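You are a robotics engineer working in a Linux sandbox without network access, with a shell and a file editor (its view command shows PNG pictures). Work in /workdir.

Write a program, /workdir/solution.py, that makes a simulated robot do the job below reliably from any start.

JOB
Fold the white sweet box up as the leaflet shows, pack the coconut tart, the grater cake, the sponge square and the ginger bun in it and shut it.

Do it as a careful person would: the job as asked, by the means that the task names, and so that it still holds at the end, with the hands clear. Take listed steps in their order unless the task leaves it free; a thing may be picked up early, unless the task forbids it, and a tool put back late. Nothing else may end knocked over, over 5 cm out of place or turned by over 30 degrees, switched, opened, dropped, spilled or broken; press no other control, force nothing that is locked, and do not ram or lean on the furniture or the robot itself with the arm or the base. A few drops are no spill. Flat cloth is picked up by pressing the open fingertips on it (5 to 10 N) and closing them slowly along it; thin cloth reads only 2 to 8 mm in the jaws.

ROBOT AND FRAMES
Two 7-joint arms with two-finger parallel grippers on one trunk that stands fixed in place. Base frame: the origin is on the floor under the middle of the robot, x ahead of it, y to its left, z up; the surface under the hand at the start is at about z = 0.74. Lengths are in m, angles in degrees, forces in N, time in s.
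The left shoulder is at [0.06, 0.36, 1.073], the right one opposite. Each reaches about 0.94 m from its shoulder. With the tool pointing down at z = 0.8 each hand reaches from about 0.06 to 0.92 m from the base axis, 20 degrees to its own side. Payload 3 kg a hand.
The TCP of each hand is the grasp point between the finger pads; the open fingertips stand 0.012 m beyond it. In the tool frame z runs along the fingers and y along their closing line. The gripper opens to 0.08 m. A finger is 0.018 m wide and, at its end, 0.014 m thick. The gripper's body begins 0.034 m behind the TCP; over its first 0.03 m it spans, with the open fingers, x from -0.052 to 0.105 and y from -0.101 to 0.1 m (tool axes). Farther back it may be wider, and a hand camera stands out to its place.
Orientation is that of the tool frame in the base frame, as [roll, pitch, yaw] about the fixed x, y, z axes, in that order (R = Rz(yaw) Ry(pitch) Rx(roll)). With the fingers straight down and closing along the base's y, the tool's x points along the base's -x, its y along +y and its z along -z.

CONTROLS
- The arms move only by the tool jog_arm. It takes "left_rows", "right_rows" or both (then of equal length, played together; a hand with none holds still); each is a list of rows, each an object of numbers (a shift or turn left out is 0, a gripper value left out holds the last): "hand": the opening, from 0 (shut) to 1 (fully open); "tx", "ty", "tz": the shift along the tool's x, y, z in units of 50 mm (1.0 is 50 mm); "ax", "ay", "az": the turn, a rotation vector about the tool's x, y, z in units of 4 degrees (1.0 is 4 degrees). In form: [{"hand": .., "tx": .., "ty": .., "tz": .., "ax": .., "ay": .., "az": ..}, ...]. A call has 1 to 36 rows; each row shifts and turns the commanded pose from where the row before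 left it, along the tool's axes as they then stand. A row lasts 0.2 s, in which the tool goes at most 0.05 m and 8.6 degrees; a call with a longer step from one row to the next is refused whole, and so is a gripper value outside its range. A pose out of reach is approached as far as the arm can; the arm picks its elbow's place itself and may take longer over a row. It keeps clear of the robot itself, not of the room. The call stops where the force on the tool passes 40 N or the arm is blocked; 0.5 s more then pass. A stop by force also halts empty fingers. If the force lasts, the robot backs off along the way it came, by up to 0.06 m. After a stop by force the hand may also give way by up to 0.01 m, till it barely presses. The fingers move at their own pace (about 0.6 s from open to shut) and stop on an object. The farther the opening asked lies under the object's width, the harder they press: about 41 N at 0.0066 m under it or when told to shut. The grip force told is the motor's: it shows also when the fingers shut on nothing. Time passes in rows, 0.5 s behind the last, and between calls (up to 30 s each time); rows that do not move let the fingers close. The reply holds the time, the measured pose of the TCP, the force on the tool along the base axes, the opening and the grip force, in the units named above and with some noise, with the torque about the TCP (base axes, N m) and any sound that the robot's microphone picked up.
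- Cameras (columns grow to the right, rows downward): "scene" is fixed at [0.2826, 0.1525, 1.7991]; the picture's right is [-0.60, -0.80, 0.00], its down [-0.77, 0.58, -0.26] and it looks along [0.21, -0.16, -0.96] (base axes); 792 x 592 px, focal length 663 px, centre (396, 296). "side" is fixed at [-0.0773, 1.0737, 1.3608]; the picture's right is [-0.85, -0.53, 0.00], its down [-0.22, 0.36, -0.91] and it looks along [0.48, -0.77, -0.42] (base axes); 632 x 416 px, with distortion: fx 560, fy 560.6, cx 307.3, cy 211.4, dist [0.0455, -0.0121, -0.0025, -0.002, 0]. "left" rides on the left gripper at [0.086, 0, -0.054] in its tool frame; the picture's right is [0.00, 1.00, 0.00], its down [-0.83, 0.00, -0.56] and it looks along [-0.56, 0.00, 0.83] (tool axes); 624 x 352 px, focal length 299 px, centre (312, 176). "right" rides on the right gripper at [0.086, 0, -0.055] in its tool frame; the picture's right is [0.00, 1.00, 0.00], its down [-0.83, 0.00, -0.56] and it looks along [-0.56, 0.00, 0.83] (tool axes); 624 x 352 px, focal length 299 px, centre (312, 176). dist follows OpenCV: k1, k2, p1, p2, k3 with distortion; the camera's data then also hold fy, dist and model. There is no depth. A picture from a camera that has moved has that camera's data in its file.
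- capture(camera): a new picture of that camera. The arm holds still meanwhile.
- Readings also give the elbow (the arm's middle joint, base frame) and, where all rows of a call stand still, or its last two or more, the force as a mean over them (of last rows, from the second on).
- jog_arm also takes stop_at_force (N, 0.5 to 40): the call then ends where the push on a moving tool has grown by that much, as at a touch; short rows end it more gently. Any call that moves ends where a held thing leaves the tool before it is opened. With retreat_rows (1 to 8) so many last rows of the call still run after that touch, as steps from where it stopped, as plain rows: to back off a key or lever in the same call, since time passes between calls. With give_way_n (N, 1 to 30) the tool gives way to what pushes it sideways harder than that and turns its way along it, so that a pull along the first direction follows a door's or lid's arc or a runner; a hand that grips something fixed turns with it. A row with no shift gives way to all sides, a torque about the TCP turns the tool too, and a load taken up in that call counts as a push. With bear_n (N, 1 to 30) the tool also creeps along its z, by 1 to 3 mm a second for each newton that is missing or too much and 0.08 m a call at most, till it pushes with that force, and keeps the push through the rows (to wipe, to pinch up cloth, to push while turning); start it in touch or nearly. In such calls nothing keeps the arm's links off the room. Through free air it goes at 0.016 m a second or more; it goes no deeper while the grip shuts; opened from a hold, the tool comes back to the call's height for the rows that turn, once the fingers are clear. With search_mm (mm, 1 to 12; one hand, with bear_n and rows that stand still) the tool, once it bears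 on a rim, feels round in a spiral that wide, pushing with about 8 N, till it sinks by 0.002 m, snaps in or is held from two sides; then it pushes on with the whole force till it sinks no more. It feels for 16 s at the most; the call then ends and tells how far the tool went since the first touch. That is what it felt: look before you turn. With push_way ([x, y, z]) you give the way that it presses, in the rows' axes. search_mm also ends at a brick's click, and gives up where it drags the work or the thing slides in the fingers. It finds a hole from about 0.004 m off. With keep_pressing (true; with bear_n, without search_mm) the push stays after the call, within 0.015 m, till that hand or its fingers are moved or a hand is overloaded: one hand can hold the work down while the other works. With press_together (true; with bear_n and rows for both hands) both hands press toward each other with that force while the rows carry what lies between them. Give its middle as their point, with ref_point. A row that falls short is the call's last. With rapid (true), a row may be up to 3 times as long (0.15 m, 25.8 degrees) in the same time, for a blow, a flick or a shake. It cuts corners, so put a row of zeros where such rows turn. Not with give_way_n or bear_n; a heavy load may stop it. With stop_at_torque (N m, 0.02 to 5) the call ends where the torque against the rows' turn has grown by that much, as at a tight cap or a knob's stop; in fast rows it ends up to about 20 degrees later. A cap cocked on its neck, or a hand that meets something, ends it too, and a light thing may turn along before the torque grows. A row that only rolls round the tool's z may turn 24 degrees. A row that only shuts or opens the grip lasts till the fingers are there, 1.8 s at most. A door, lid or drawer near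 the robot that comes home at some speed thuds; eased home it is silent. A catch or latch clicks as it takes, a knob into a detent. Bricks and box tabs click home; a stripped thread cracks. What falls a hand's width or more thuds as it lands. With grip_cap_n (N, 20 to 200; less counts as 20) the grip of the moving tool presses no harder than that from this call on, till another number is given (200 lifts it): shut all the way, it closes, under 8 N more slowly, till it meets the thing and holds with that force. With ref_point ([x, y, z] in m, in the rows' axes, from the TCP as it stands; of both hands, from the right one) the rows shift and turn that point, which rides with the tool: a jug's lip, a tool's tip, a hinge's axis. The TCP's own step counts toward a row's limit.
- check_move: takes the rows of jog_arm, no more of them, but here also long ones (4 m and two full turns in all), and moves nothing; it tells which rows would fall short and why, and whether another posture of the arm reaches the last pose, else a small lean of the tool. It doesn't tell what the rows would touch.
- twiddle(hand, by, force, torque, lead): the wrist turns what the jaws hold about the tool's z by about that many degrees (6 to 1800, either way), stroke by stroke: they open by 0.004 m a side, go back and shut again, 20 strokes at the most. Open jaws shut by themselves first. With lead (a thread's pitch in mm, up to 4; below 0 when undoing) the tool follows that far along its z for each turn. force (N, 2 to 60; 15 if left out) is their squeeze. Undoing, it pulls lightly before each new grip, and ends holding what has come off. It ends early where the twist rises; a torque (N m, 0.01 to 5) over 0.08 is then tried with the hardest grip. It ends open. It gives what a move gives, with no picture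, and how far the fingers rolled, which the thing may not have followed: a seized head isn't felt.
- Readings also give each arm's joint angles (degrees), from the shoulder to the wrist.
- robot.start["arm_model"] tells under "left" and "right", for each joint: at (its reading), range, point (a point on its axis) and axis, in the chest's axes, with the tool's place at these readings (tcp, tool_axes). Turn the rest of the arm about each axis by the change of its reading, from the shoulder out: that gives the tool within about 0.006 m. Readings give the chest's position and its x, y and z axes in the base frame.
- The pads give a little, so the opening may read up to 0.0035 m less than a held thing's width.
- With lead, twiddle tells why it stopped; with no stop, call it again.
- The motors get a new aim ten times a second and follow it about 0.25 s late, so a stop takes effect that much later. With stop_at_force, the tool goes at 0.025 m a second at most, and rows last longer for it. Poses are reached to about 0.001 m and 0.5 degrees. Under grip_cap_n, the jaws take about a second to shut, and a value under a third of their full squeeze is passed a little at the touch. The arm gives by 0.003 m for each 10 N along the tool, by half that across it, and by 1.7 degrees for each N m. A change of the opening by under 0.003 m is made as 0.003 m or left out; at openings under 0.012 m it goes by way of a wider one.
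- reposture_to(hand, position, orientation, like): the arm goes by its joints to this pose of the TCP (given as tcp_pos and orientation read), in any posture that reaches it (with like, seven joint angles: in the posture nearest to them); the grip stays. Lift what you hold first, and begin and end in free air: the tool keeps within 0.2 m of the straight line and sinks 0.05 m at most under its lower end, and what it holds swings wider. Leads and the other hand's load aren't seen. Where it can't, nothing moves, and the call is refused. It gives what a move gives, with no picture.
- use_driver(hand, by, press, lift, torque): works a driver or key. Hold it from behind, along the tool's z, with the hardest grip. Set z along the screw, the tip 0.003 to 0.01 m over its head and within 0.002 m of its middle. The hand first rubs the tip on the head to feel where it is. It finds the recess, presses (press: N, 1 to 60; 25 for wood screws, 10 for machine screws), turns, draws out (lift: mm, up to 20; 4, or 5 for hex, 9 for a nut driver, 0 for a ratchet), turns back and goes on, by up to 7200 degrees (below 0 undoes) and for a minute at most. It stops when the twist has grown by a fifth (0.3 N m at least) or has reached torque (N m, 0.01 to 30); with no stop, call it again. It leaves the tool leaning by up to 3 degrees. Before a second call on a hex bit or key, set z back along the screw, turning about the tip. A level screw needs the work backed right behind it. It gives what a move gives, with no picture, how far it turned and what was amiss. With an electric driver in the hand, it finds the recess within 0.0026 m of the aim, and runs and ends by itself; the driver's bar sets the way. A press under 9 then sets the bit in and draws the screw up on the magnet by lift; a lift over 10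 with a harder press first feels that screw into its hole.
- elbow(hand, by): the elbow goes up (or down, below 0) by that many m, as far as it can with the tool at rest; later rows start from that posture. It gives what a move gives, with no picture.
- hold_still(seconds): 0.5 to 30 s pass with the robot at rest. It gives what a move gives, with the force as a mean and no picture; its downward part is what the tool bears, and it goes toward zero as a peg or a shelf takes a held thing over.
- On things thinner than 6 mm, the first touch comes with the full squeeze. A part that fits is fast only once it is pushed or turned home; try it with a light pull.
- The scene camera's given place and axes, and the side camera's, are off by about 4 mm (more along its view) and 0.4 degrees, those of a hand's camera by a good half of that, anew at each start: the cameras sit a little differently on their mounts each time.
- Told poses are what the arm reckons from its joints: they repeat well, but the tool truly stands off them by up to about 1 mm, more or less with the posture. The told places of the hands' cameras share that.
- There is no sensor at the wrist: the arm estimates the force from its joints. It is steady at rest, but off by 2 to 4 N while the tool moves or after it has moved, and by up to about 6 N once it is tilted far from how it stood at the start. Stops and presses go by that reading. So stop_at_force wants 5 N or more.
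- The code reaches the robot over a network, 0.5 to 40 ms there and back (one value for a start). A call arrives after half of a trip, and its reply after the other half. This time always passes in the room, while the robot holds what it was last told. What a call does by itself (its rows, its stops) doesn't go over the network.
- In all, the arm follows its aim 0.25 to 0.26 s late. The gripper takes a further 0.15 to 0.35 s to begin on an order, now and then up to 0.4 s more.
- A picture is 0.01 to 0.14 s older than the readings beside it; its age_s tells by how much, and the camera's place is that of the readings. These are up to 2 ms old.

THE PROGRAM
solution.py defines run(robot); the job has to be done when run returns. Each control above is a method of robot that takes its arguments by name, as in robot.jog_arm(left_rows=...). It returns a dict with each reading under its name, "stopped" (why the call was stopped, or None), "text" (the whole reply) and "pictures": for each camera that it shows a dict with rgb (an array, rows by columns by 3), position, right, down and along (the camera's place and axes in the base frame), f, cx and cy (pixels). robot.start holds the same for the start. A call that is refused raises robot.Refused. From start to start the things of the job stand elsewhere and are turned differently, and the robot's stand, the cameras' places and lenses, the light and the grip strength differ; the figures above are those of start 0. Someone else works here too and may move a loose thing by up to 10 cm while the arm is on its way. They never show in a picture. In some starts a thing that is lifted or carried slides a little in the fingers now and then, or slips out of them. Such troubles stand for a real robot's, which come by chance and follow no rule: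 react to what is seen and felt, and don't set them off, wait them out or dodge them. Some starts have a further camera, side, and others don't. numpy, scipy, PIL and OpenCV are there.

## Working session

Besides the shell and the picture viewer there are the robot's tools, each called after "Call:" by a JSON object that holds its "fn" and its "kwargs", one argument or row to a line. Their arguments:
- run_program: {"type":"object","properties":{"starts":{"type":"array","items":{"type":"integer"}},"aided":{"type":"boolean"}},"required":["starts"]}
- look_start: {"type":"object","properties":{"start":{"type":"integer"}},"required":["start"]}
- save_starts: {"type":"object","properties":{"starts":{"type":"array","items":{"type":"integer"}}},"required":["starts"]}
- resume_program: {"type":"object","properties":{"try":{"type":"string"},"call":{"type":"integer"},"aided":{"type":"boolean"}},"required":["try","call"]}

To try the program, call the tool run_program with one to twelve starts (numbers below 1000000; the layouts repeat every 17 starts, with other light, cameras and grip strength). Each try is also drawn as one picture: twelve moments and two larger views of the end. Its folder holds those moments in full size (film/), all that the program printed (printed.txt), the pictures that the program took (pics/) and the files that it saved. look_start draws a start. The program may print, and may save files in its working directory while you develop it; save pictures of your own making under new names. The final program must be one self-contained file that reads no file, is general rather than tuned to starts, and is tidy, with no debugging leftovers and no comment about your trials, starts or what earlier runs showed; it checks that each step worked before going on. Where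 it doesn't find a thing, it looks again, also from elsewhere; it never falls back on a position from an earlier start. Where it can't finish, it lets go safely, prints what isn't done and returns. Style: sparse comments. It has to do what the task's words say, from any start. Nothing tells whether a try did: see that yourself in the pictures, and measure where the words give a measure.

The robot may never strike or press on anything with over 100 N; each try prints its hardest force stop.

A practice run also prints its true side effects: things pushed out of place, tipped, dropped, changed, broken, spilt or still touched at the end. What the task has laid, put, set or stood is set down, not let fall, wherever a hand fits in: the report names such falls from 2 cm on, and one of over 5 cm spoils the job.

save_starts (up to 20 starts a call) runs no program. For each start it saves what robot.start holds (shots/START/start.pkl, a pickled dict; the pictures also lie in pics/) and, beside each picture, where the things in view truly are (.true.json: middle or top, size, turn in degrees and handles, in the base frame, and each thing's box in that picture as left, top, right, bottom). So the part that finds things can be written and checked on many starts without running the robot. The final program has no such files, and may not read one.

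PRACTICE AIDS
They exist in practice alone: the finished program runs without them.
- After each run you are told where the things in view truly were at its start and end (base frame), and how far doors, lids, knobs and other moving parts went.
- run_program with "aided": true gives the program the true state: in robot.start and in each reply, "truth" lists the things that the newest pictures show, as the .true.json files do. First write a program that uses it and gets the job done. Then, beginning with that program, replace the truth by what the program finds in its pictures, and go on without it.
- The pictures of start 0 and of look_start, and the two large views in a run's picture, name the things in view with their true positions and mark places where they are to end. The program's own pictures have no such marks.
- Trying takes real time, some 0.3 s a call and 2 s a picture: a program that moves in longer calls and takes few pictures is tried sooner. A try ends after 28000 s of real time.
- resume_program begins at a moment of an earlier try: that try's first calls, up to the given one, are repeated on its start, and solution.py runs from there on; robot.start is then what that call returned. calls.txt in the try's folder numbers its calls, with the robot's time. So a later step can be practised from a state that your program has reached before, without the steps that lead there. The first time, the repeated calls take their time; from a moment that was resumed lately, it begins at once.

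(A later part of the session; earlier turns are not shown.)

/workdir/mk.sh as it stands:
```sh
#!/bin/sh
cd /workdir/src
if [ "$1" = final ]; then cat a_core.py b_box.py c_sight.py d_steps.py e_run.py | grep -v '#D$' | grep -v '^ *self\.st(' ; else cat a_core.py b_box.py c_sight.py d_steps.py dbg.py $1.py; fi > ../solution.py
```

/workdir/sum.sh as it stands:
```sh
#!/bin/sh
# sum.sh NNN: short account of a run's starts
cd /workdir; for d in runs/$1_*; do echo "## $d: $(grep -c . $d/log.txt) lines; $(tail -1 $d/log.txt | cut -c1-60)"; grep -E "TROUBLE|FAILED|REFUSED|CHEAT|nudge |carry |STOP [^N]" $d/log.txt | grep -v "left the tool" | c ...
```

```bash
cd /workdir && ./sum.sh 164; grep -n -B12 -A22 "TROUBLE" runs/164_start86/log.txt | cut -c1-200; cat src/ends.py; for f in runs/164_*/log.txt; do grep "look" $f | tail -3 | cut -c1-170; echo; done
```

```text
## runs/164_start77: 264 lines; END t=957 pics 147
38 nudge 0 30
468 carry [606.2 150.4   9.8] [560. 120.  20.]
## runs/164_start78: 263 lines; END t=982 pics 147
217 carry [629.9 218.2   6.7] [560. 200.   4.]
469 carry [559.1 201.1   3.8] [560. 120.  20.]
## runs/164_start80: 257 lines; END t=944 pics 143
37 nudge 0 30
## runs/164_start82: 267 lines; END t=960 pics 149
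93 carry [565.3 168.9  40.8] [560. 200.   4.]
486 carry [562.9 199.8   2.2] [560. 120.  20.]
## runs/164_start84: 261 lines; END t=961 pics 147
94 carry [603.9 233.8 -17.9] [624. 200.  -8.]
466 carry [624.8 202.2  -7.6] [592. 120.   8.]
## runs/164_start85: 266 lines; END t=961 pics 147
94 carry [529.7 143.3   5.6] [560. 235.   4.]
458 carry [560.  240.    4.1] [560. 120.  20.]
## runs/164_start86: 284 lines; END t=1155 pics 160
99 carry [377.3 224.2 -14.7] [464. 235.   4.]
374 carry [461.  237.4   3.1] [511. 265.  14.]
442 TROUBLE no posture reaches the work
460 carry [511.9 260.6  14.4] [511. 265.  14.]
542 carry [512.6 264.9  14. ] [496. 155.  20.]
## runs/164_start88: 266 lines; END t=1017 pics 147
509 carry [496.7 210.3  -7.1] [560. 120.  20.]
22:32:29
143-405 back up l[ -0.  99. 250.] e[0.2 0.2 0.7] w2.5/26 r[ -0. -84.  39.] e[-0.4 -0.6 -0. ] w9.5/27 RB?=87 RW=0.5 RS=90 LID=9 RF=90 FL=-13 LB?=87 LW?=1.1 IW=96 WT=84 FW=90 LS=90 LF=90 box[-0.5 -0.7  
144-408 122 l[  0. 278.  35.] e[ 0.3 -0.5 -0.1] w2.4/26 r[ -0. -84.  39.] e[-0.4 -0.7 -0.1] w9.5/26 RB?=87 RW=0.5 RS=90 LID=-0.4 RF=90 FL=121 LB?=87 LW?=1.1 IW=96 WT=84 FW=90 LS=90 LF=90 box[-0.5 -0.7
145-413 flat l[  1. 261.  19.] e[ 0.9 -0.5  2.9] w16.3/1 RB?=87 RW=0.5 RS?=90 RF=90 FL=172 LB?=87 LW=1.0 IW=96 WT=84 FW=90 LS=90 LF=90 box[-0.5 -0.7  2. ] 1 t0
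146-417 look ls d1 sh0.97 [511. 263.  15.] err[-0.  -0.2  0.3] WT=89(84) IW=90(96) FL=100(100)~1.8 0.7s
147-417 == fold_wing 1 t=633
148-417 plan l 0 room 52
149-424 look lr d0 sh0.94 [511. 263.  14.] err[ 0.1 -1.1  0.2] WT=89(84) IW=90(96) 0.3s
150-429 half l[ 95. 236.  39.] e[1.  0.8 0.3] w29.5/4 RB?=88 RW=10 RS=90 BW?=7 LID=-3.2 RF=90 FL=100 LB?=88 LW?=1.0 IW=96 WT=84 FW=90 LS=90 LF=90 box[-2.3 -4.4 19. ] 2 t11
151-431 down l[ 90. 236.  39.] e[ 0.5  1.1 -0.4] w2.5/26 r[  0. -85.  40.] e[ 0.2 -1.5  0.5] w9.5/26 RB?=88 RW=68 RS=90 BW?=7 LID=-3.9 RF=90 FL=100 LB?=88 LW?=1.0 IW=96 WT=84 FW=90 LS=90 LF=90 box[ 0.
152-433 bent l[ 57. 236.  36.] e[0.5 1.  0.1] w2.4/26 RB?=88 RW=121 RS=90 BW?=7 LID=-2.2 RF=90 FL=100 LB?=88 LW?=1.0 IW=96 WT=84 FW=90 LS=90 LF=90 box[ 0.6 -1.1  2. ] -0 t0
153-439 look ls d1 sh0.97 [511. 262.  14.] err[ 0.3 -1.2  0. ] WT=89(84) IW=90(96) RW=71(69)~2.1 0.7s
154-439 == fold_wing -1 t=664
155:442 TROUBLE no posture reaches the work
156-442 halt l[100. 237. 182.] e[-0.5  0.3  0. ] w22.3/0 r[ -0. -83.  40.] e[-0.1  0.7  0.2] w9.5/26 RB=88 RW=69 RS=90 BW?=7 LID?=-1.5 RF=90 FL?=100 LB=88 LW?=1.0 IW=96 WT=84 FW=90 LS=90 LF=90 box[-0.
157-452 plan l (-40, 0) room 44
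158-455 plan r (50, 0) room 60
159-460 look slr d1 sh0.99 [512. 261.  14.] err[-0.1 -0.4  0.3] WT=90(84) IW=90(96) LW=0~2.5 0.6s
160-460 == fold_lid_parts t=696
161-460 carry [511.9 260.6  14.4] [511. 265.  14.]
162-460 plan r (0, 0) room 60
163-463 look rs d0 sh0.98 [512. 261.  14.] err[-0.1 -0.4  0.2] WT=90(84) IW=90(96) 0.5s
164-467 seize r[ -1. -84.  40.] e[-0.5 -0.3  0.1] w9.5/26 RB=88 RW?=69 RS=90 BW=1.1 LID?=-1.4 RF=90 FL?=100 LB=88 LW?=1.0 IW=96 WT=84 FW=90 LS=90 LF=90 box[ 0.  -0.6  2. ] -0 t0
165-473 look rs d1 sh0.98 [512. 264.  14.] err[-0.5 -0.6  0. ] WT=90(84) IW=90(95) 0.4s
166-473 make_room lid 31.4s
167-473 plan r (0, 0) room 16
168-476 look rs d0 sh0.98 [511. 264.  14.] err[-0.5 -0.5  0. ] WT=90(84) IW=90(95) 0.4s
169-480 seize r[ -0. -83.  40.] e[-0.  0.  0.] w9.5/26 RB=88 RW?=69 RS=90 BW=0.9 LID?=-1.4 RF=90 FL?=100 LB=88 LW?=1.0 IW=96 WT=84 FW=90 LS=89 LF=90 box[ 0.4 -0.6  1. ] 0 t0
170-480 == fold_wing -1 t=748
171-480 plan l 0 room 16
172-487 look lr d0 sh0.92 [511. 265.  14.] err[-0.7  0.6  0.1] WT=90(84) IW=90(96) 0.3s
173-492 half l[-94. 236.  39.] e[ 0.   0.9 -0.1] w29.3/4 RB?=88 RW?=69 RS=90 BW?=0.9 LID=-2.3 RF=90 FL=100 LB?=88 LW=10 IW=96 WT=84 FW=90 LS=89 LF=90 box[ 2.7 -4.4 18. ] -1 t11
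174-494 down l[-91. 236.  39.] e[-0.7  1.5 -0.2] w2.5/26 r[ -0. -84.  40.] e[-0.  -0.7  0.3] w9.5/26 RB?=88 RW?=69 RS=90 BW?=0.9 LID=-3.2 RF=90 FL=100 LB?=88 LW=68 IW=96 WT=84 FW=90 LS=89 LF=90 box[ 0
175-496 bent l[-57. 236.  36.] e[-0.6  1.   0.1] w2.5/26 RB?=88 RW?=69 RS=90 BW?=0.9 LID=-0.5 RF=90 FL=100 LB?=88 LW=120 IW=96 WT=84 FW=90 LS=89 LF=90 box[ 0.3 -1.7  2. ] 0 t0
176-502 look ls d1 sh0.97 [512. 264.  14.] err[ 0.1 -1.3  0.2] WT=90(84) IW=90(96) LW=71(69)~1.7 0.8s
177-502 plan l 0 room 44
import sys,glob,cv2,numpy as np
ims=[]
for d in sorted(glob.glob(f'/workdir/runs/{sys.argv[1]}_*')):
    f=sorted([p for p in glob.glob(d+'/pics/*.png') if 'scene' not in p and 'side' not in p.split('/')[-1]],key=lambda p:int(p.split('/')[-1].split('_')[0]))[-1]
    im=cv2.imread(f); h,w=im.shape[:2]; im=cv2.resize(im[int(h*.12):int(h*.85),int(w*.25):int(w*.75)],(340,280))
    cv2.putText(im,d.split('start')[-1],(4,20),0,.7,(0,255,255),2); ims.append(im)
while len(ims)%4: ims.append(ims[0]*0)
cv2.imwrite('/tmp/m.png',np.vstack([np.hstack(ims[i:i+4]) for i in range(0,len(ims),4)]))
674 look slr d1 sh0.99 [561. 113.  21.] err[-0.   0.8 -0.2] WT=90(83) IW=90(96) BW=91~0.4 LID=72(73)~0.4 RW=82(87) 0.8s
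677 look rs d0 sh0.98 [561. 113.  21.] err[-0.2  0.9 -0.3] WT=90(83) IW=90(96) RW=80(87) 0.5s
686 look rs d0 sh0.99 [561. 113.  21.] err[ 0.   0.6 -0.2] WT=90(83) IW=90(96) LID=88(91)~0.5 FL=92(100) 0.8s

682 look slr d0 sh0.99 [561. 114.  20.] err[ 0.7 -0.9  0.2] WT=90(85) IW=90(94) BW=91~0.4 LID=72(73)~0.4 RW=80(87) 0.7s
685 look rs d1 sh0.98 [560. 114.  20.] err[ 0.3 -1.3 -0.1] WT=90(85) IW=90(94) RW=77(87) 0.5s
694 look rs d0 sh0.98 [560. 114.  20.] err[ 0.  -1.5  0.1] WT=90(85) IW=90(94) LID=88(91)~0.7 FL=92(100) 0.8s

677 look slr d0 sh0.99 [536. 186.  18.] err[ 0.   0.9 -0.1] WT=90(85) IW=90(94) BW=91~0.4 LID=73(73)~0.4 RW=80(87) 0.8s
680 look rs d0 sh0.97 [536. 186.  18.] err[-0.1  1.  -0.2] WT=90(85) IW=90(94) RW=78(87) 0.4s
689 look rs d1 sh0.98 [536. 187.  18.] err[ 1.2  1.5 -0. ] WT=90(85) IW=90(94) LID=88(91)~0.6 FL=92(100) 0.8s

693 look slr d0 sh0.99 [559. 113.  20.] err[ 0.3 -0.2 -0.5] WT=90(82) IW=90(97) BW=91~0.4 LID=72(73)~0.4 RW=78(87) 0.7s
696 look rs d0 sh0.98 [560. 113.  21.] err[ 0.7 -0.3 -0.5] WT=90(82) IW=90(97) RW=76(87) 0.4s
705 look rs d1 sh0.99 [559. 113.  20.] err[ 0.2 -0.2 -0.6] WT=90(82) IW=90(97) LID=89(92)~0.7 FL=92(100) 0.8s

677 look slr d0 sh0.99 [593. 118.   8.] err[-0.1  0.5  0.4] WT=90(81) IW=90(98) BW=91~0.4 LID=72(73)~0.4 RW=81(87) 0.7s
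680 look rs d0 sh0.96 [593. 117.   8.] err[-0.2  0.1  0.4] WT=90(81) IW=90(98) RW=78(87) 0.4s
689 look rs d0 sh0.98 [593. 117.   8.] err[0.2 0.1 0.4] WT=90(81) IW=90(98) LID=98(91)~4.8 FL=92(100) LB=85(90) 0.7s

676 look slr d0 sh0.99 [561. 119.  20.] err[-0.1  0.9  0.1] WT=90(80) IW=90(99) BW=91~0.4 LID=71(72)~0.4 RW=82(87) 0.8s
679 look rs d1 sh0.98 [561. 119.  20.] err[-0.4  1.4  0.1] WT=90(80) IW=90(99) RW=81(87) 0.4s
688 look rs d1 sh0.99 [561. 119.  20.] err[-0.6  1.8  0.2] WT=90(80) IW=90(99) LID=89(91)~0.6 FL=92(100) 0.7s

755 look slr d0 sh0.99 [496. 149.  20.] err[-0.3 -0.8  0.1] WT=90(84) IW=90(96) BW=90~0.4 LID=72(72)~0.4 0.8s
758 look rs d1 sh0.98 [496. 149.  20.] err[-0.2 -1.3  0.1] WT=90(84) IW=90(96) 0.5s
767 look rs d0 sh0.99 [496. 148.  20.] err[-0.1 -0.7  0.2] WT=90(84) IW=90(96) LID=89(91)~0.6 FL=92(100) 0.7s

724 look slr d0 sh0.99 [559. 117.  20.] err[-0.2  0.4  0.1] WT=90(84) IW=90(95) BW=91~0.4 LID=72(73)~0.4 RW=82(87) 0.7s
727 look rs d0 sh0.98 [558. 118.  20.] err[-0.6  0.5  0.1] WT=90(84) IW=90(95) RW=81(87) 0.4s
736 look rs d0 sh0.99 [559. 117.  20.] err[-0.3  1.2 -0.1] WT=90(84) IW=90(95) LID=89(91)~1.0 FL=92(100) LB=86(90) 0.7s
```

```bash
cd /workdir && rm -rf src_v6 && cp -r src src_v6 && ./mk.sh final && grep -n "log(\|self\.st(\|#D\|PEEK" solution.py; python -c "import solution"; awk 'length>121' solution.py | wc -l; wc -l solution.py; python -m pyflakes solution.py 2>&1 | head; cp solution.py dev/final_165.py
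```

```text
564:# log(red / green) and log(green / blue), less those of the table as the same camera sees it
608:        hue = np.log(rgb[..., :2] / rgb[..., 1:])
0
2072 solution.py
python3.13: No module named pyflakes
```

Call:
{"fn": "run_program", "kwargs": {
  "starts": [89,90,91,92,93,94,95,96,97,98,99,100]
}}

```text
start 89: the program ran to its end; ended at 1041 s after 738 calls; force stops 0; side effects: none; picture: runs/165_start89/film.png
truly, at the start (base frame, m): white sweet box middle [0.65, 0.253, 0.741], turned 14.0 degrees; coconut tart middle [0.616, -0.118, 0.762], turned 177.0 degrees; white sweet box inside top [0.65, 0.254, 0.743], turned 14.0 degrees; grater cake middle [0.612, -0.2, 0.762], turned -179.0 degrees; sponge square middle [0.607, -0.282, 0.762], turned 172.0 degrees; ginger bun middle [0.602, -0.364, 0.762], turned 177.0 degrees; white sweet box left front ear middle [0.574, 0.118, 0.741], turned to -0.0 degrees (shut 90.0, open 0.0); white sweet box left side middle [0.547, 0.228, 0.741], turned to 0.0 degrees (shut 90.0, open 0.0); white sweet box front wall middle [0.677, 0.145, 0.741], turned to -0.0 degrees (shut 90.0, open 0.0); cooling board middle [0.609, -0.241, 0.746], turned 177.0 degrees; white sweet box wall top middle [0.683, 0.117, 0.741], turned to -0.0 degrees (shut 90.0, open 0.0); white sweet box inner wall middle [0.69, 0.091, 0.741], turned to 0.0 degrees (shut 90.0, open 0.0); white sweet box left back ear middle [0.521, 0.335, 0.741], turned to 0.0 degrees (shut 90.0, open 0.0); white sweet box back wall middle [0.624, 0.361, 0.741], turned to -0.0 degrees (shut 90.0, open 0.0); white sweet box right front ear middle [0.78, 0.168, 0.741], turned to -0.0 degrees (shut 90.0, open 0.0); white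 sweet box right side middle [0.754, 0.278, 0.741], turned to 0.0 degrees (shut 90.0, open 0.0)
truly, at the end (base frame, m): white sweet box middle [0.563, 0.114, 0.741], turned 20.0 degrees; coconut tart middle [0.583, 0.16, 0.753], turned -118.0 degrees; white sweet box inside top [0.562, 0.116, 0.743], turned 20.0 degrees; grater cake middle [0.518, 0.137, 0.753], turned -25.0 degrees; sponge square middle [0.608, 0.094, 0.753], turned -23.0 degrees; ginger bun middle [0.543, 0.072, 0.753], turned -163.0 degrees
truly, parts that move: white sweet box left front ear turns from 90 (shut) to 0 (open) degrees: -0 at the start, -30.5 to 114.6 on the way, 89.6 at the end; white sweet box left side turns from 90 (shut) to 0 (open) degrees: 0 at the start, -0.1 to 149.1 on the way, 89.3 at the end; white sweet box front wall turns from 90 (shut) to 0 (open) degrees: -0 at the start, -0.1 to 90.5 on the way, 89.5 at the end; white sweet box wall top turns from 90 (shut) to 0 (open) degrees: -0 at the start, -0.1 to 98.4 on the way, 81.3 at the end; white sweet box inner wall turns from 90 (shut) to 0 (open) degrees: 0 at the start, -3.4 to 109.1 on the way, 97.8 at the end; white sweet box left back ear turns from 90 (shut) to 0 (open) degrees: 0 at the start, -31 to 154.4 on the way, 90 at the end; white sweet box back wall turns from 90 (shut) to 0 (open) degrees: -0 at the start, -1.3 to 90.5 on the way, 90.5 at the end; white sweet box right front ear turns from 90 (shut) to 0 (open) degrees: -0 at the start, -28.2 to 114.6 on the way, 89.6 at the end
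While folding the near side: the near side rests at 48 degrees
Done.

start 90: the program ran to its end; ended at 980 s after 701 calls; force stops 0; side effects: none; picture: runs/165_start90/film.png
truly, at the start (base frame, m): white sweet box middle [0.615, 0.233, 0.741], turned -31.0 degrees; coconut tart middle [0.789, -0.263, 0.762], turned 23.0 degrees; white sweet box inside top [0.616, 0.235, 0.743], turned -31.0 degrees; grater cake middle [0.757, -0.187, 0.762], turned 27.0 degrees; sponge square middle [0.725, -0.112, 0.762], turned 18.0 degrees; ginger bun middle [0.693, -0.036, 0.762], turned 23.0 degrees; white sweet box left side middle [0.524, 0.288, 0.741], turned to 0.0 degrees (shut 90.0, open 0.0); white sweet box left back ear middle [0.581, 0.383, 0.741], turned to 0.0 degrees (shut 90.0, open 0.0); white sweet box back wall middle [0.672, 0.329, 0.741], turned to -0.0 degrees (shut 90.0, open 0.0); white sweet box left front ear middle [0.466, 0.191, 0.741], turned to -0.0 degrees (shut 90.0, open 0.0); white sweet box front wall middle [0.558, 0.138, 0.741], turned to -0.0 degrees (shut 90.0, open 0.0); white sweet box right side middle [0.706, 0.179, 0.741], turned to 0.0 degrees (shut 90.0, open 0.0); white sweet box wall top middle [0.544, 0.114, 0.741], turned to -0.0 degrees (shut 90.0, open 0.0); white sweet box left lid wing middle [0.646, 0.472, 0.741], turned to 0.0 degrees (shut 90.0, open 0.0); white sweet box right back ear middle [0.763, 0.274, 0.741], turned to 0.0 degrees (shut 90.0, open 0.0); white sweet box lid middle [0.727, 0.42, 0.741], turned to 0.0 degrees (shut 90.0, open 0.0)
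truly, at the end (base frame, m): white sweet box middle [0.561, 0.115, 0.741], turned 20.0 degrees; coconut tart middle [0.58, 0.16, 0.753], turned 88.0 degrees; white sweet box inside top [0.56, 0.117, 0.743], turned 20.0 degrees; grater cake middle [0.515, 0.137, 0.753], turned 155.0 degrees; sponge square middle [0.604, 0.095, 0.753], turned 65.0 degrees; ginger bun middle [0.539, 0.071, 0.753], turned 88.0 degrees
truly, parts that move: white sweet box left side turns from 90 (shut) to 0 (open) degrees: 0 at the start, -0.1 to 149.6 on the way, 89.3 at the end; white sweet box left back ear turns from 90 (shut) to 0 (open) degrees: 0 at the start, -32.8 to 155.2 on the way, 90 at the end; white sweet box back wall turns from 90 (shut) to 0 (open) degrees: -0 at the start, -1.3 to 90.5 on the way, 90.5 at the end; white sweet box left front ear turns from 90 (shut) to 0 (open) degrees: -0 at the start, -32.3 to 120.7 on the way, 89.6 at the end; white sweet box front wall turns from 90 (shut) to 0 (open) degrees: -0 at the start, -0.2 to 90.7 on the way, 89.5 at the end; white sweet box right side turns from 90 (shut) to 0 (open) degrees: 0 at the start, 0 to 148.8 on the way, 88.8 at the end; white sweet box wall top turns from 90 (shut) to 0 (open) degrees: -0 at the start, -0.1 to 97.5 on the way, 81.6 at the end; white sweet box left lid wing turns from 90 (shut) to 0 (open) degrees: 0 at the start, 0 to 121.5 on the way, 87.8 at the end
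Done.

start 91: the program ran to its end; ended at 1027 s after 704 calls; force stops 0; side effects: none; picture: runs/165_start91/film.png
truly, at the start (base frame, m): white sweet box middle [0.603, 0.341, 0.741], turned 6.0 degrees; coconut tart middle [0.766, 0.051, 0.762], turned 108.0 degrees; white sweet box inside top [0.603, 0.343, 0.743], turned 6.0 degrees; grater cake middle [0.688, 0.025, 0.762], turned 112.0 degrees; sponge square middle [0.61, 0.0, 0.762], turned 103.0 degrees; ginger bun middle [0.532, -0.026, 0.762], turned 108.0 degrees; cooling board middle [0.649, 0.013, 0.746], turned 108.0 degrees; white sweet box left side middle [0.498, 0.33, 0.741], turned to 0.0 degrees (shut 90.0, open 0.0); white sweet box left front ear middle [0.509, 0.218, 0.741], turned to -0.0 degrees (shut 90.0, open 0.0); white sweet box left back ear middle [0.487, 0.441, 0.741], turned to 0.0 degrees (shut 90.0, open 0.0); white sweet box front wall middle [0.615, 0.231, 0.741], turned to -0.0 degrees (shut 90.0, open 0.0); white sweet box back wall middle [0.592, 0.452, 0.741], turned to -0.0 degrees (shut 90.0, open 0.0); white sweet box wall top middle [0.618, 0.203, 0.741], turned to -0.0 degrees (shut 90.0, open 0.0); white sweet box right side middle [0.709, 0.352, 0.741], turned to 0.0 degrees (shut 90.0, open 0.0); white sweet box inner wall middle [0.62, 0.175, 0.741], turned to 0.0 degrees (shut 90.0, open 0.0); white sweet box right front ear middle [0.72, 0.24, 0.741], turned to -0.0 degrees (shut 90.0, open 0.0)
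truly, at the end (base frame, m): white sweet box middle [0.56, 0.146, 0.741], turned 21.0 degrees; coconut tart middle [0.579, 0.193, 0.753], turned 170.0 degrees; white sweet box inside top [0.559, 0.148, 0.743], turned 21.0 degrees; grater cake middle [0.515, 0.168, 0.753], turned -114.0 degrees; sponge square middle [0.604, 0.126, 0.753], turned -114.0 degrees; ginger bun middle [0.539, 0.1, 0.753], turned 173.0 degrees
truly, parts that move: white sweet box left side turns from 90 (shut) to 0 (open) degrees: 0 at the start, -0.1 to 149.8 on the way, 89.4 at the end; white sweet box left front ear turns from 90 (shut) to 0 (open) degrees: -0 at the start, -33.1 to 116.1 on the way, 89.6 at the end; white sweet box left back ear turns from 90 (shut) to 0 (open) degrees: 0 at the start, -33.6 to 155.2 on the way, 90 at the end; white sweet box front wall turns from 90 (shut) to 0 (open) degrees: -0 at the start, -0.6 to 92 on the way, 89.4 at the end; white sweet box back wall turns from 90 (shut) to 0 (open) degrees: -0 at the start, -1 to 90.5 on the way, 90.5 at the end; white sweet box wall top turns from 90 (shut) to 0 (open) degrees: -0 at the start, -0.1 to 102.1 on the way, 88 at the end; white sweet box right side turns from 90 (shut) to 0 (open) degrees: 0 at the start, 0 to 148.3 on the way, 89.1 at the end; white sweet box inner wall turns from 90 (shut) to 0 (open) degrees: 0 at the start, -3.6 to 101.9 on the way, 91.2 at the end
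Done.

start 92: the program ran to its end; ended at 1042 s after 758 calls; force stops 0; side effects: none; picture: runs/165_start92/film.png
truly, at the start (base frame, m): white sweet box middle [0.593, 0.156, 0.741], turned 24.0 degrees; coconut tart middle [0.559, -0.189, 0.762], turned -154.0 degrees; white sweet box inside top [0.592, 0.157, 0.743], turned 24.0 degrees; grater cake middle [0.594, -0.263, 0.762], turned -150.0 degrees; sponge square middle [0.63, -0.337, 0.762], turned -159.0 degrees; ginger bun middle [0.665, -0.411, 0.762], turned -154.0 degrees; cooling board middle [0.612, -0.3, 0.746], turned -154.0 degrees; leaflet middle [0.87, 0.169, 0.873], turned -83.0 degrees; white sweet box front wall middle [0.637, 0.054, 0.741], turned to -0.0 degrees (shut 90.0, open 0.0); white sweet box wall top middle [0.648, 0.028, 0.741], turned to -0.0 degrees (shut 90.0, open 0.0); white sweet box right front ear middle [0.735, 0.095, 0.741], turned to -0.0 degrees (shut 90.0, open 0.0); white sweet box right side middle [0.69, 0.198, 0.741], turned to 0.0 degrees (shut 90.0, open 0.0); white sweet box inner wall middle [0.659, 0.003, 0.741], turned to 0.0 degrees (shut 90.0, open 0.0); white sweet box left front ear middle [0.541, 0.01, 0.741], turned to -0.0 degrees (shut 90.0, open 0.0); white sweet box left side middle [0.496, 0.113, 0.741], turned to 0.0 degrees (shut 90.0, open 0.0); white sweet box back wall middle [0.548, 0.258, 0.741], turned to -0.0 degrees (shut 90.0, open 0.0)
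truly, at the end (base frame, m): white sweet box middle [0.561, 0.116, 0.741], turned 20.0 degrees; coconut tart middle [0.581, 0.163, 0.753], turned -134.0 degrees; white sweet box inside top [0.56, 0.117, 0.743], turned 20.0 degrees; grater cake middle [0.515, 0.138, 0.753], turned -25.0 degrees; sponge square middle [0.604, 0.097, 0.753], turned -25.0 degrees; ginger bun middle [0.54, 0.073, 0.753], turned -89.0 degrees
truly, parts that move: white sweet box front wall turns from 90 (shut) to 0 (open) degrees: -0 at the start, -0.2 to 90.5 on the way, 89.5 at the end; white sweet box wall top turns from 90 (shut) to 0 (open) degrees: -0 at the start, -0.1 to 97.8 on the way, 81.9 at the end; white sweet box right front ear turns from 90 (shut) to 0 (open) degrees: -0 at the start, -30.5 to 116.1 on the way, 89.6 at the end; white sweet box right side turns from 90 (shut) to 0 (open) degrees: 0 at the start, -0.1 to 149.2 on the way, 88.8 at the end; white sweet box inner wall turns from 90 (shut) to 0 (open) degrees: 0 at the start, -1.7 to 105.4 on the way, 97.2 at the end; white sweet box left front ear turns from 90 (shut) to 0 (open) degrees: -0 at the start, -33 to 116.1 on the way, 89.6 at the end; white sweet box left side turns from 90 (shut) to 0 (open) degrees: 0 at the start, -0.1 to 149.8 on the way, 89.4 at the end; white sweet box back wall turns from 90 (shut) to 0 (open) degrees: -0 at the start, -0.8 to 90.5 on the way, 90.5 at the end
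While packing the sponge square: the sponge square is not between the jaws
Done.

start 93: the program ran to its end; ended at 977 s after 724 calls; force stops 0; side effects: none; picture: runs/165_start93/film.png
truly, at the start (base frame, m): white sweet box middle [0.594, 0.172, 0.741], turned 26.0 degrees; coconut tart middle [0.608, -0.134, 0.762], turned -78.0 degrees; white sweet box inside top [0.594, 0.173, 0.743], turned 26.0 degrees; grater cake middle [0.688, -0.117, 0.762], turned -74.0 degrees; sponge square middle [0.768, -0.1, 0.762], turned -83.0 degrees; ginger bun middle [0.848, -0.083, 0.762], turned -78.0 degrees; white sweet box right side middle [0.69, 0.219, 0.741], turned to -0.0 degrees (shut 90.0, open 0.0); white sweet box back wall middle [0.545, 0.272, 0.741], turned to -0.0 degrees (shut 90.0, open 0.0); white sweet box right back ear middle [0.641, 0.318, 0.741], turned to 0.0 degrees (shut 90.0, open 0.0); white sweet box front wall middle [0.643, 0.072, 0.741], turned to -0.0 degrees (shut 90.0, open 0.0); white sweet box left side middle [0.499, 0.125, 0.741], turned to 0.0 degrees (shut 90.0, open 0.0); white sweet box right front ear middle [0.739, 0.118, 0.741], turned to -0.0 degrees (shut 90.0, open 0.0); white sweet box left back ear middle [0.45, 0.225, 0.741], turned to 0.0 degrees (shut 90.0, open 0.0); white sweet box wall top middle [0.656, 0.047, 0.741], turned to -0.0 degrees (shut 90.0, open 0.0); white sweet box lid middle [0.499, 0.367, 0.741], turned to 0.0 degrees (shut 90.0, open 0.0); white sweet box right lid wing middle [0.583, 0.412, 0.741], turned to 0.0 degrees (shut 90.0, open 0.0)
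truly, at the end (base frame, m): white sweet box middle [0.562, 0.116, 0.741], turned 20.0 degrees; coconut tart middle [0.583, 0.162, 0.753], turned -14.0 degrees; white sweet box inside top [0.562, 0.118, 0.743], turned 20.0 degrees; grater cake middle [0.521, 0.138, 0.753], turned 65.0 degrees; sponge square middle [0.611, 0.095, 0.753], turned 65.0 degrees; ginger bun middle [0.542, 0.073, 0.753], turned 166.0 degrees
truly, parts that move: white sweet box right side turns from 90 (shut) to 0 (open) degrees: -0 at the start, -0 to 149 on the way, 89.3 at the end; white sweet box back wall turns from 90 (shut) to 0 (open) degrees: -0 at the start, -1 to 90.5 on the way, 90.5 at the end; white sweet box right back ear turns from 90 (shut) to 0 (open) degrees: 0 at the start, -30.5 to 154.6 on the way, 90 at the end; white sweet box front wall turns from 90 (shut) to 0 (open) degrees: -0 at the start, -0.1 to 90.5 on the way, 89.4 at the end; white sweet box left side turns from 90 (shut) to 0 (open) degrees: 0 at the start, -0.1 to 150 on the way, 89.3 at the end; white sweet box right front ear turns from 90 (shut) to 0 (open) degrees: -0 at the start, -30 to 112.3 on the way, 89.6 at the end; white sweet box left back ear turns from 90 (shut) to 0 (open) degrees: 0 at the start, -34.3 to 154.2 on the way, 90 at the end; white sweet box wall top turns from 90 (shut) to 0 (open) degrees: -0 at the start, -0.1 to 100.6 on the way, 83.6 at the end
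Done.

start 94: the program ran to its end; ended at 938 s after 683 calls; force stops 0; side effects: none; picture: runs/165_start94/film.png
truly, at the start (base frame, m): white sweet box middle [0.636, 0.156, 0.741], turned 10.0 degrees; coconut tart middle [0.817, -0.267, 0.762], turned 109.0 degrees; white sweet box inside top [0.636, 0.158, 0.743], turned 10.0 degrees; grater cake middle [0.74, -0.294, 0.762], turned 113.0 degrees; sponge square middle [0.662, -0.321, 0.762], turned 104.0 degrees; ginger bun middle [0.585, -0.348, 0.762], turned 109.0 degrees; white sweet box left side middle [0.532, 0.138, 0.741], turned to 0.0 degrees (shut 90.0, open 0.0); white sweet box left back ear middle [0.512, 0.247, 0.741], turned to 0.0 degrees (shut 90.0, open 0.0); white sweet box back wall middle [0.617, 0.266, 0.741], turned to -0.0 degrees (shut 90.0, open 0.0); cooling board middle [0.701, -0.307, 0.746], turned 109.0 degrees; white sweet box left front ear middle [0.551, 0.027, 0.741], turned to -0.0 degrees (shut 90.0, open 0.0); white sweet box left lid wing middle [0.503, 0.357, 0.741], turned to 0.0 degrees (shut 90.0, open 0.0); white sweet box front wall middle [0.656, 0.047, 0.741], turned to -0.0 degrees (shut 90.0, open 0.0); white sweet box lid middle [0.598, 0.37, 0.741], turned to 0.0 degrees (shut 90.0, open 0.0); white sweet box wall top middle [0.66, 0.019, 0.741], turned to -0.0 degrees (shut 90.0, open 0.0); white sweet box right side middle [0.741, 0.175, 0.741], turned to 0.0 degrees (shut 90.0, open 0.0)
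truly, at the end (base frame, m): white sweet box middle [0.561, 0.112, 0.741], turned 20.0 degrees; coconut tart middle [0.581, 0.158, 0.753], turned 175.0 degrees; white sweet box inside top [0.56, 0.114, 0.743], turned 20.0 degrees; grater cake middle [0.516, 0.133, 0.753], turned -115.0 degrees; sponge square middle [0.605, 0.092, 0.753], turned -115.0 degrees; ginger bun middle [0.54, 0.068, 0.753], turned 175.0 degrees
truly, parts that move: white sweet box left side turns from 90 (shut) to 0 (open) degrees: 0 at the start, -0.1 to 149.7 on the way, 89.3 at the end; white sweet box left back ear turns from 90 (shut) to 0 (open) degrees: 0 at the start, -33.5 to 154.7 on the way, 90 at the end; white sweet box back wall turns from 90 (shut) to 0 (open) degrees: -0 at the start, -1.3 to 90.3 on the way, 90.3 at the end; white sweet box left front ear turns from 90 (shut) to 0 (open) degrees: -0 at the start, -33 to 113.5 on the way, 89.6 at the end; white sweet box left lid wing turns from 90 (shut) to 0 (open) degrees: 0 at the start, 0 to 120.4 on the way, 87.8 at the end; white sweet box front wall turns from 90 (shut) to 0 (open) degrees: -0 at the start, -0.2 to 90.4 on the way, 89.4 at the end; white sweet box lid turns from 90 (shut) to 0 (open) degrees: 0 at the start, -4.5 to 91.1 on the way, 91.1 at the end; white sweet box wall top turns from 90 (shut) to 0 (open) degrees: -0 at the start, -0.1 to 99.1 on the way, 85.7 at the end
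Done.

start 95: the program ran to its end; ended at 981 s after 705 calls; force stops 0; side effects: none; picture: runs/165_start95/film.png
truly, at the start (base frame, m): white sweet box middle [0.635, 0.219, 0.741], turned 5.0 degrees; coconut tart middle [0.633, -0.254, 0.762], turned -23.0 degrees; white sweet box inside top [0.635, 0.22, 0.743], turned 5.0 degrees; grater cake middle [0.665, -0.178, 0.762], turned -19.0 degrees; sponge square middle [0.698, -0.103, 0.762], turned -28.0 degrees; ginger bun middle [0.73, -0.027, 0.762], turned -23.0 degrees; white sweet box left side middle [0.529, 0.209, 0.741], turned to 0.0 degrees (shut 90.0, open 0.0); white sweet box left back ear middle [0.52, 0.32, 0.741], turned to 0.0 degrees (shut 90.0, open 0.0); cooling board middle [0.681, -0.14, 0.746], turned -23.0 degrees; white sweet box back wall middle [0.625, 0.329, 0.741], turned to -0.0 degrees (shut 90.0, open 0.0); white sweet box left front ear middle [0.539, 0.097, 0.741], turned to -0.0 degrees (shut 90.0, open 0.0); white sweet box left lid wing middle [0.52, 0.43, 0.741], turned to 0.0 degrees (shut 90.0, open 0.0); white sweet box front wall middle [0.645, 0.108, 0.741], turned to -0.0 degrees (shut 90.0, open 0.0); white sweet box lid middle [0.616, 0.435, 0.741], turned to 0.0 degrees (shut 90.0, open 0.0); white sweet box wall top middle [0.647, 0.08, 0.741], turned to -0.0 degrees (shut 90.0, open 0.0); white sweet box right side middle [0.741, 0.228, 0.741], turned to 0.0 degrees (shut 90.0, open 0.0)
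truly, at the end (base frame, m): white sweet box middle [0.561, 0.117, 0.741], turned 20.0 degrees; coconut tart middle [0.58, 0.163, 0.753], turned 42.0 degrees; white sweet box inside top [0.56, 0.119, 0.743], turned 20.0 degrees; grater cake middle [0.517, 0.138, 0.753], turned 155.0 degrees; sponge square middle [0.606, 0.096, 0.753], turned 65.0 degrees; ginger bun middle [0.54, 0.072, 0.753], turned 42.0 degrees
truly, parts that move: white sweet box left side turns from 90 (shut) to 0 (open) degrees: 0 at the start, -0.1 to 149.1 on the way, 89.4 at the end; white sweet box left back ear turns from 90 (shut) to 0 (open) degrees: 0 at the start, -30.8 to 154.6 on the way, 90 at the end; white sweet box back wall turns from 90 (shut) to 0 (open) degrees: -0 at the start, -0.8 to 90.5 on the way, 90.5 at the end; white sweet box left front ear turns from 90 (shut) to 0 (open) degrees: -0 at the start, -30.3 to 113.3 on the way, 89.6 at the end; white sweet box left lid wing turns from 90 (shut) to 0 (open) degrees: 0 at the start, 0 to 120.6 on the way, 87.8 at the end; white sweet box front wall turns from 90 (shut) to 0 (open) degrees: -0 at the start, -0.5 to 90.5 on the way, 89.5 at the end; white sweet box lid turns from 90 (shut) to 0 (open) degrees: 0 at the start, -4.3 to 91.6 on the way, 91.6 at the end; white sweet box wall top turns from 90 (shut) to 0 (open) degrees: -0 at the start, -0.1 to 98.3 on the way, 81.8 at the end
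Done.

start 96: the program ran to its end; ended at 992 s after 729 calls; force stops 0; side effects: none; picture: runs/165_start96/film.png
truly, at the start (base frame, m): white sweet box middle [0.574, 0.115, 0.741], turned 11.0 degrees; coconut tart middle [0.527, -0.385, 0.762], turned -12.0 degrees; white sweet box inside top [0.573, 0.116, 0.743], turned 11.0 degrees; grater cake middle [0.544, -0.305, 0.762], turned -8.0 degrees; sponge square middle [0.562, -0.225, 0.762], turned -17.0 degrees; ginger bun middle [0.579, -0.145, 0.762], turned -12.0 degrees; cooling board middle [0.553, -0.265, 0.746], turned -12.0 degrees; white sweet box right side middle [0.678, 0.135, 0.741], turned to 0.0 degrees (shut 90.0, open 0.0); white sweet box back wall middle [0.552, 0.224, 0.741], turned to -0.0 degrees (shut 90.0, open 0.0); white sweet box left side middle [0.469, 0.094, 0.741], turned to 0.0 degrees (shut 90.0, open 0.0); white sweet box front wall middle [0.595, 0.005, 0.741], turned to -0.0 degrees (shut 90.0, open 0.0); white sweet box left front ear middle [0.491, -0.016, 0.741], turned to -0.0 degrees (shut 90.0, open 0.0); white sweet box inner wall middle [0.606, -0.049, 0.741], turned to 0.0 degrees (shut 90.0, open 0.0); white sweet box wall top middle [0.6, -0.022, 0.741], turned to -0.0 degrees (shut 90.0, open 0.0); white sweet box right back ear middle [0.656, 0.244, 0.741], turned to 0.0 degrees (shut 90.0, open 0.0); white sweet box left back ear middle [0.448, 0.203, 0.741], turned to 0.0 degrees (shut 90.0, open 0.0)
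truly, at the end (base frame, m): white sweet box middle [0.562, 0.118, 0.741], turned 20.0 degrees; coconut tart middle [0.581, 0.165, 0.753], turned 8.0 degrees; white sweet box inside top [0.561, 0.119, 0.743], turned 20.0 degrees; grater cake middle [0.516, 0.141, 0.753], turned 155.0 degrees; sponge square middle [0.606, 0.101, 0.753], turned 156.0 degrees; ginger bun middle [0.541, 0.074, 0.753], turned 53.0 degrees
truly, parts that move: white sweet box right side turns from 90 (shut) to 0 (open) degrees: 0 at the start, 0 to 150 on the way, 89.3 at the end; white sweet box back wall turns from 90 (shut) to 0 (open) degrees: -0 at the start, -0.7 to 90.5 on the way, 90.5 at the end; white sweet box left side turns from 90 (shut) to 0 (open) degrees: 0 at the start, -0.1 to 149.6 on the way, 89.3 at the end; white sweet box front wall turns from 90 (shut) to 0 (open) degrees: -0 at the start, -0.2 to 90.5 on the way, 89.5 at the end; white sweet box left front ear turns from 90 (shut) to 0 (open) degrees: -0 at the start, -32.6 to 113.5 on the way, 89.6 at the end; white sweet box inner wall turns from 90 (shut) to 0 (open) degrees: 0 at the start, -4.2 to 109.5 on the way, 97.4 at the end; white sweet box wall top turns from 90 (shut) to 0 (open) degrees: -0 at the start, -0.1 to 100.7 on the way, 81.7 at the end; white sweet box right back ear turns from 90 (shut) to 0 (open) degrees: 0 at the start, -34.3 to 155 on the way, 90 at the end
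Done.

start 97: the program ran to its end; ended at 1016 s after 734 calls; force stops 0; side effects: none; picture: runs/165_start97/film.png
truly, at the start (base frame, m): white sweet box middle [0.57, 0.195, 0.741], turned 19.0 degrees; coconut tart middle [0.632, -0.202, 0.762], turned 55.0 degrees; white sweet box inside top [0.569, 0.197, 0.743], turned 19.0 degrees; grater cake middle [0.565, -0.155, 0.762], turned 59.0 degrees; sponge square middle [0.498, -0.108, 0.762], turned 50.0 degrees; ginger bun middle [0.43, -0.061, 0.762], turned 55.0 degrees; cooling board middle [0.531, -0.131, 0.746], turned 55.0 degrees; white sweet box left side middle [0.47, 0.16, 0.741], turned to 0.0 degrees (shut 90.0, open 0.0); white sweet box inner wall middle [0.625, 0.038, 0.741], turned to 0.0 degrees (shut 90.0, open 0.0); white sweet box left front ear middle [0.507, 0.054, 0.741], turned to -0.0 degrees (shut 90.0, open 0.0); white sweet box left back ear middle [0.433, 0.264, 0.741], turned to 0.0 degrees (shut 90.0, open 0.0); white sweet box back wall middle [0.533, 0.3, 0.741], turned to -0.0 degrees (shut 90.0, open 0.0); white sweet box wall top middle [0.616, 0.064, 0.741], turned to -0.0 degrees (shut 90.0, open 0.0); white sweet box front wall middle [0.607, 0.09, 0.741], turned to -0.0 degrees (shut 90.0, open 0.0); white sweet box right side middle [0.67, 0.23, 0.741], turned to 0.0 degrees (shut 90.0, open 0.0); white sweet box right back ear middle [0.633, 0.335, 0.741], turned to 0.0 degrees (shut 90.0, open 0.0)
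truly, at the end (base frame, m): white sweet box middle [0.561, 0.114, 0.741], turned 21.0 degrees; coconut tart middle [0.581, 0.16, 0.753], turned 121.0 degrees; white sweet box inside top [0.561, 0.116, 0.743], turned 21.0 degrees; grater cake middle [0.515, 0.137, 0.753], turned 155.0 degrees; sponge square middle [0.606, 0.094, 0.753], turned 65.0 degrees; ginger bun middle [0.541, 0.069, 0.753], turned 121.0 degrees
truly, parts that move: white sweet box left side turns from 90 (shut) to 0 (open) degrees: 0 at the start, 0 to 150.6 on the way, 89.3 at the end; white sweet box inner wall turns from 90 (shut) to 0 (open) degrees: 0 at the start, -3.7 to 108.7 on the way, 96.9 at the end; white sweet box left front ear turns from 90 (shut) to 0 (open) degrees: -0 at the start, -36.4 to 108.8 on the way, 89.6 at the end; white sweet box left back ear turns from 90 (shut) to 0 (open) degrees: 0 at the start, -36.9 to 154.9 on the way, 90 at the end; white sweet box back wall turns from 90 (shut) to 0 (open) degrees: -0 at the start, -1.2 to 90.2 on the way, 90.2 at the end; white sweet box wall top turns from 90 (shut) to 0 (open) degrees: -0 at the start, -0.1 to 99.2 on the way, 82.2 at the end; white sweet box front wall turns from 90 (shut) to 0 (open) degrees: -0 at the start, -0.1 to 90.2 on the way, 89.5 at the end; white sweet box right side turns from 90 (shut) to 0 (open) degrees: 0 at the start, 0 to 151.8 on the way, 89.3 at the end
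Done.

start 98: the program ran to its end; ended at 964 s after 694 calls; force stops 0; side effects: none; picture: runs/165_start98/film.png
truly, at the start (base frame, m): white sweet box middle [0.597, 0.219, 0.741], turned 11.0 degrees; coconut tart middle [0.592, -0.166, 0.762], turned -83.0 degrees; white sweet box inside top [0.597, 0.221, 0.743], turned 11.0 degrees; grater cake middle [0.674, -0.156, 0.762], turned -79.0 degrees; sponge square middle [0.755, -0.147, 0.762], turned -88.0 degrees; ginger bun middle [0.837, -0.137, 0.762], turned -83.0 degrees; white sweet box left side middle [0.493, 0.198, 0.741], turned to 0.0 degrees (shut 90.0, open 0.0); white sweet box left front ear middle [0.515, 0.088, 0.741], turned to -0.0 degrees (shut 90.0, open 0.0); cooling board middle [0.715, -0.151, 0.746], turned -83.0 degrees; white sweet box left back ear middle [0.472, 0.307, 0.741], turned to 0.0 degrees (shut 90.0, open 0.0); white sweet box front wall middle [0.619, 0.11, 0.741], turned to -0.0 degrees (shut 90.0, open 0.0); white sweet box wall top middle [0.624, 0.082, 0.741], turned to -0.0 degrees (shut 90.0, open 0.0); white sweet box back wall middle [0.576, 0.328, 0.741], turned to -0.0 degrees (shut 90.0, open 0.0); white sweet box inner wall middle [0.63, 0.055, 0.741], turned to 0.0 degrees (shut 90.0, open 0.0); white sweet box right side middle [0.701, 0.24, 0.741], turned to 0.0 degrees (shut 90.0, open 0.0); white sweet box right front ear middle [0.723, 0.129, 0.741], turned to -0.0 degrees (shut 90.0, open 0.0)
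truly, at the end (base frame, m): white sweet box middle [0.563, 0.116, 0.741], turned 20.0 degrees; coconut tart middle [0.583, 0.161, 0.753], turned -18.0 degrees; white sweet box inside top [0.563, 0.117, 0.743], turned 20.0 degrees; grater cake middle [0.52, 0.138, 0.753], turned 66.0 degrees; sponge square middle [0.611, 0.095, 0.753], turned 65.0 degrees; ginger bun middle [0.542, 0.074, 0.753], turned 164.0 degrees
truly, parts that move: white sweet box left side turns from 90 (shut) to 0 (open) degrees: 0 at the start, 0 to 150.3 on the way, 89.3 at the end; white sweet box left front ear turns from 90 (shut) to 0 (open) degrees: -0 at the start, -35.1 to 114.3 on the way, 89.6 at the end; white sweet box left back ear turns from 90 (shut) to 0 (open) degrees: 0 at the start, -35.5 to 154.4 on the way, 90 at the end; white sweet box front wall turns from 90 (shut) to 0 (open) degrees: -0 at the start, -0.2 to 90.3 on the way, 89.5 at the end; white sweet box wall top turns from 90 (shut) to 0 (open) degrees: -0 at the start, -0.1 to 97.8 on the way, 81 at the end; white sweet box back wall turns from 90 (shut) to 0 (open) degrees: -0 at the start, -0.8 to 90.5 on the way, 90.5 at the end; white sweet box inner wall turns from 90 (shut) to 0 (open) degrees: 0 at the start, 0 to 109.4 on the way, 98 at the end; white sweet box right side turns from 90 (shut) to 0 (open) degrees: 0 at the start, 0 to 148.9 on the way, 89.3 at the end
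Done.

start 99: the program ran to its end; ended at 993 s after 717 calls; force stops 0; side effects: none; picture: runs/165_start99/film.png
truly, at the start (base frame, m): white sweet box middle [0.564, 0.172, 0.741], turned 41.0 degrees; coconut tart middle [0.489, -0.227, 0.762], turned -61.0 degrees; white sweet box inside top [0.563, 0.173, 0.743], turned 41.0 degrees; grater cake middle [0.561, -0.188, 0.762], turned -57.0 degrees; sponge square middle [0.633, -0.148, 0.762], turned -66.0 degrees; ginger bun middle [0.705, -0.108, 0.762], turned -61.0 degrees; white sweet box right side middle [0.644, 0.241, 0.741], turned to -0.0 degrees (shut 90.0, open 0.0); white sweet box right front ear middle [0.718, 0.156, 0.741], turned to -0.0 degrees (shut 90.0, open 0.0); white sweet box front wall middle [0.637, 0.087, 0.741], turned to -0.0 degrees (shut 90.0, open 0.0); white sweet box wall top middle [0.655, 0.066, 0.741], turned to -0.0 degrees (shut 90.0, open 0.0); white sweet box inner wall middle [0.673, 0.045, 0.741], turned to 0.0 degrees (shut 90.0, open 0.0); white sweet box right back ear middle [0.572, 0.325, 0.741], turned to 0.0 degrees (shut 90.0, open 0.0); leaflet middle [0.892, 0.222, 0.873], turned -89.0 degrees; white sweet box back wall middle [0.491, 0.256, 0.741], turned to -0.0 degrees (shut 90.0, open 0.0); white sweet box left side middle [0.484, 0.102, 0.741], turned to 0.0 degrees (shut 90.0, open 0.0); white sweet box left front ear middle [0.557, 0.017, 0.741], turned to -0.0 degrees (shut 90.0, open 0.0)
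truly, at the end (base frame, m): white sweet box middle [0.559, 0.114, 0.741], turned 21.0 degrees; coconut tart middle [0.578, 0.162, 0.753], turned -39.0 degrees; white sweet box inside top [0.559, 0.116, 0.743], turned 21.0 degrees; grater cake middle [0.514, 0.138, 0.753], turned 66.0 degrees; sponge square middle [0.603, 0.098, 0.753], turned 66.0 degrees; ginger bun middle [0.54, 0.072, 0.753], turned 5.0 degrees
truly, parts that move: white sweet box right side turns from 90 (shut) to 0 (open) degrees: -0 at the start, -0 to 148.8 on the way, 89.4 at the end; white sweet box right front ear turns from 90 (shut) to 0 (open) degrees: -0 at the start, -29.3 to 115.4 on the way, 89.6 at the end; white sweet box front wall turns from 90 (shut) to 0 (open) degrees: -0 at the start, -1.2 to 90.4 on the way, 89.4 at the end; white sweet box wall top turns from 90 (shut) to 0 (open) degrees: -0 at the start, -0.1 to 101.4 on the way, 87.3 at the end; white sweet box inner wall turns from 90 (shut) to 0 (open) degrees: 0 at the start, -3.9 to 109.2 on the way, 91.9 at the end; white sweet box right back ear turns from 90 (shut) to 0 (open) degrees: 0 at the start, -29.8 to 155.3 on the way, 90 at the end; white sweet box back wall turns from 90 (shut) to 0 (open) degrees: -0 at the start, -1 to 90.4 on the way, 90.4 at the end; white sweet box left side turns from 90 (shut) to 0 (open) degrees: 0 at the start, -0.1 to 149.8 on the way, 89.4 at the end
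While folding the near side: the near side rests at 52 degrees
Done.

start 100: the program ran to its end; ended at 1069 s after 757 calls; force stops 0; side effects: none; picture: runs/165_start100/film.png
truly, at the start (base frame, m): white sweet box middle [0.601, 0.178, 0.741], turned -2.0 degrees; coconut tart middle [0.558, -0.089, 0.762], turned -103.0 degrees; white sweet box inside top [0.601, 0.18, 0.743], turned -2.0 degrees; grater cake middle [0.638, -0.107, 0.762], turned -99.0 degrees; sponge square middle [0.718, -0.125, 0.762], turned -108.0 degrees; ginger bun middle [0.798, -0.143, 0.762], turned -103.0 degrees; white sweet box back wall middle [0.604, 0.29, 0.741], turned to -0.0 degrees (shut 90.0, open 0.0); white sweet box left back ear middle [0.498, 0.292, 0.741], turned to 0.0 degrees (shut 90.0, open 0.0); white sweet box left side middle [0.495, 0.181, 0.741], turned to 0.0 degrees (shut 90.0, open 0.0); white sweet box right back ear middle [0.71, 0.286, 0.741], turned to 0.0 degrees (shut 90.0, open 0.0); white sweet box lid middle [0.608, 0.395, 0.741], turned to 0.0 degrees (shut 90.0, open 0.0); white sweet box right side middle [0.707, 0.175, 0.741], turned to 0.0 degrees (shut 90.0, open 0.0); white sweet box left lid wing middle [0.512, 0.402, 0.741], turned to 0.0 degrees (shut 90.0, open 0.0); white sweet box front wall middle [0.598, 0.067, 0.741], turned to -0.0 degrees (shut 90.0, open 0.0); white sweet box right lid wing middle [0.704, 0.396, 0.741], turned to 0.0 degrees (shut 90.0, open 0.0); white sweet box left front ear middle [0.492, 0.069, 0.741], turned to -0.0 degrees (shut 90.0, open 0.0)
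truly, at the end (base frame, m): white sweet box middle [0.562, 0.116, 0.741], turned 20.0 degrees; coconut tart middle [0.582, 0.163, 0.753], turned -83.0 degrees; white sweet box inside top [0.561, 0.118, 0.743], turned 20.0 degrees; grater cake middle [0.521, 0.137, 0.753], turned -114.0 degrees; sponge square middle [0.605, 0.097, 0.753], turned 65.0 degrees; ginger bun middle [0.541, 0.075, 0.753], turned -84.0 degrees
truly, parts that move: white sweet box back wall turns from 90 (shut) to 0 (open) degrees: -0 at the start, -1 to 90.5 on the way, 90.5 at the end; white sweet box left back ear turns from 90 (shut) to 0 (open) degrees: 0 at the start, -34 to 155 on the way, 90 at the end; white sweet box left side turns from 90 (shut) to 0 (open) degrees: 0 at the start, -0.1 to 149.9 on the way, 89.3 at the end; white sweet box right back ear turns from 90 (shut) to 0 (open) degrees: 0 at the start, -26.9 to 155.3 on the way, 90 at the end; white sweet box lid turns from 90 (shut) to 0 (open) degrees: 0 at the start, -3.9 to 91.1 on the way, 91.1 at the end; white sweet box right side turns from 90 (shut) to 0 (open) degrees: 0 at the start, 0 to 147.6 on the way, 89.3 at the end; white sweet box left lid wing turns from 90 (shut) to 0 (open) degrees: 0 at the start, 0 to 120.6 on the way, 87.8 at the end; white sweet box front wall turns from 90 (shut) to 0 (open) degrees: -0 at the start, -0.1 to 90.5 on the way, 89.4 at the end
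While packing the grater cake: the grater cake is not between the jaws
Done.
```

```bash
cd /workdir && cmp solution.py dev/final_165.py && python src/ends.py 165 && ls runs/165_start92 && cat runs/165_start*/printed.txt | sort | uniq -c
```

```text
calls.txt
film
film.png
pics
printed.txt
solution.py
     12 Done.
      1 While folding the near side: the near side rests at 48 degrees
      1 While folding the near side: the near side rests at 52 degrees
      1 While packing the grater cake: the grater cake is not between the jaws
      1 While packing the sponge square: the sponge square is not between the jaws
```

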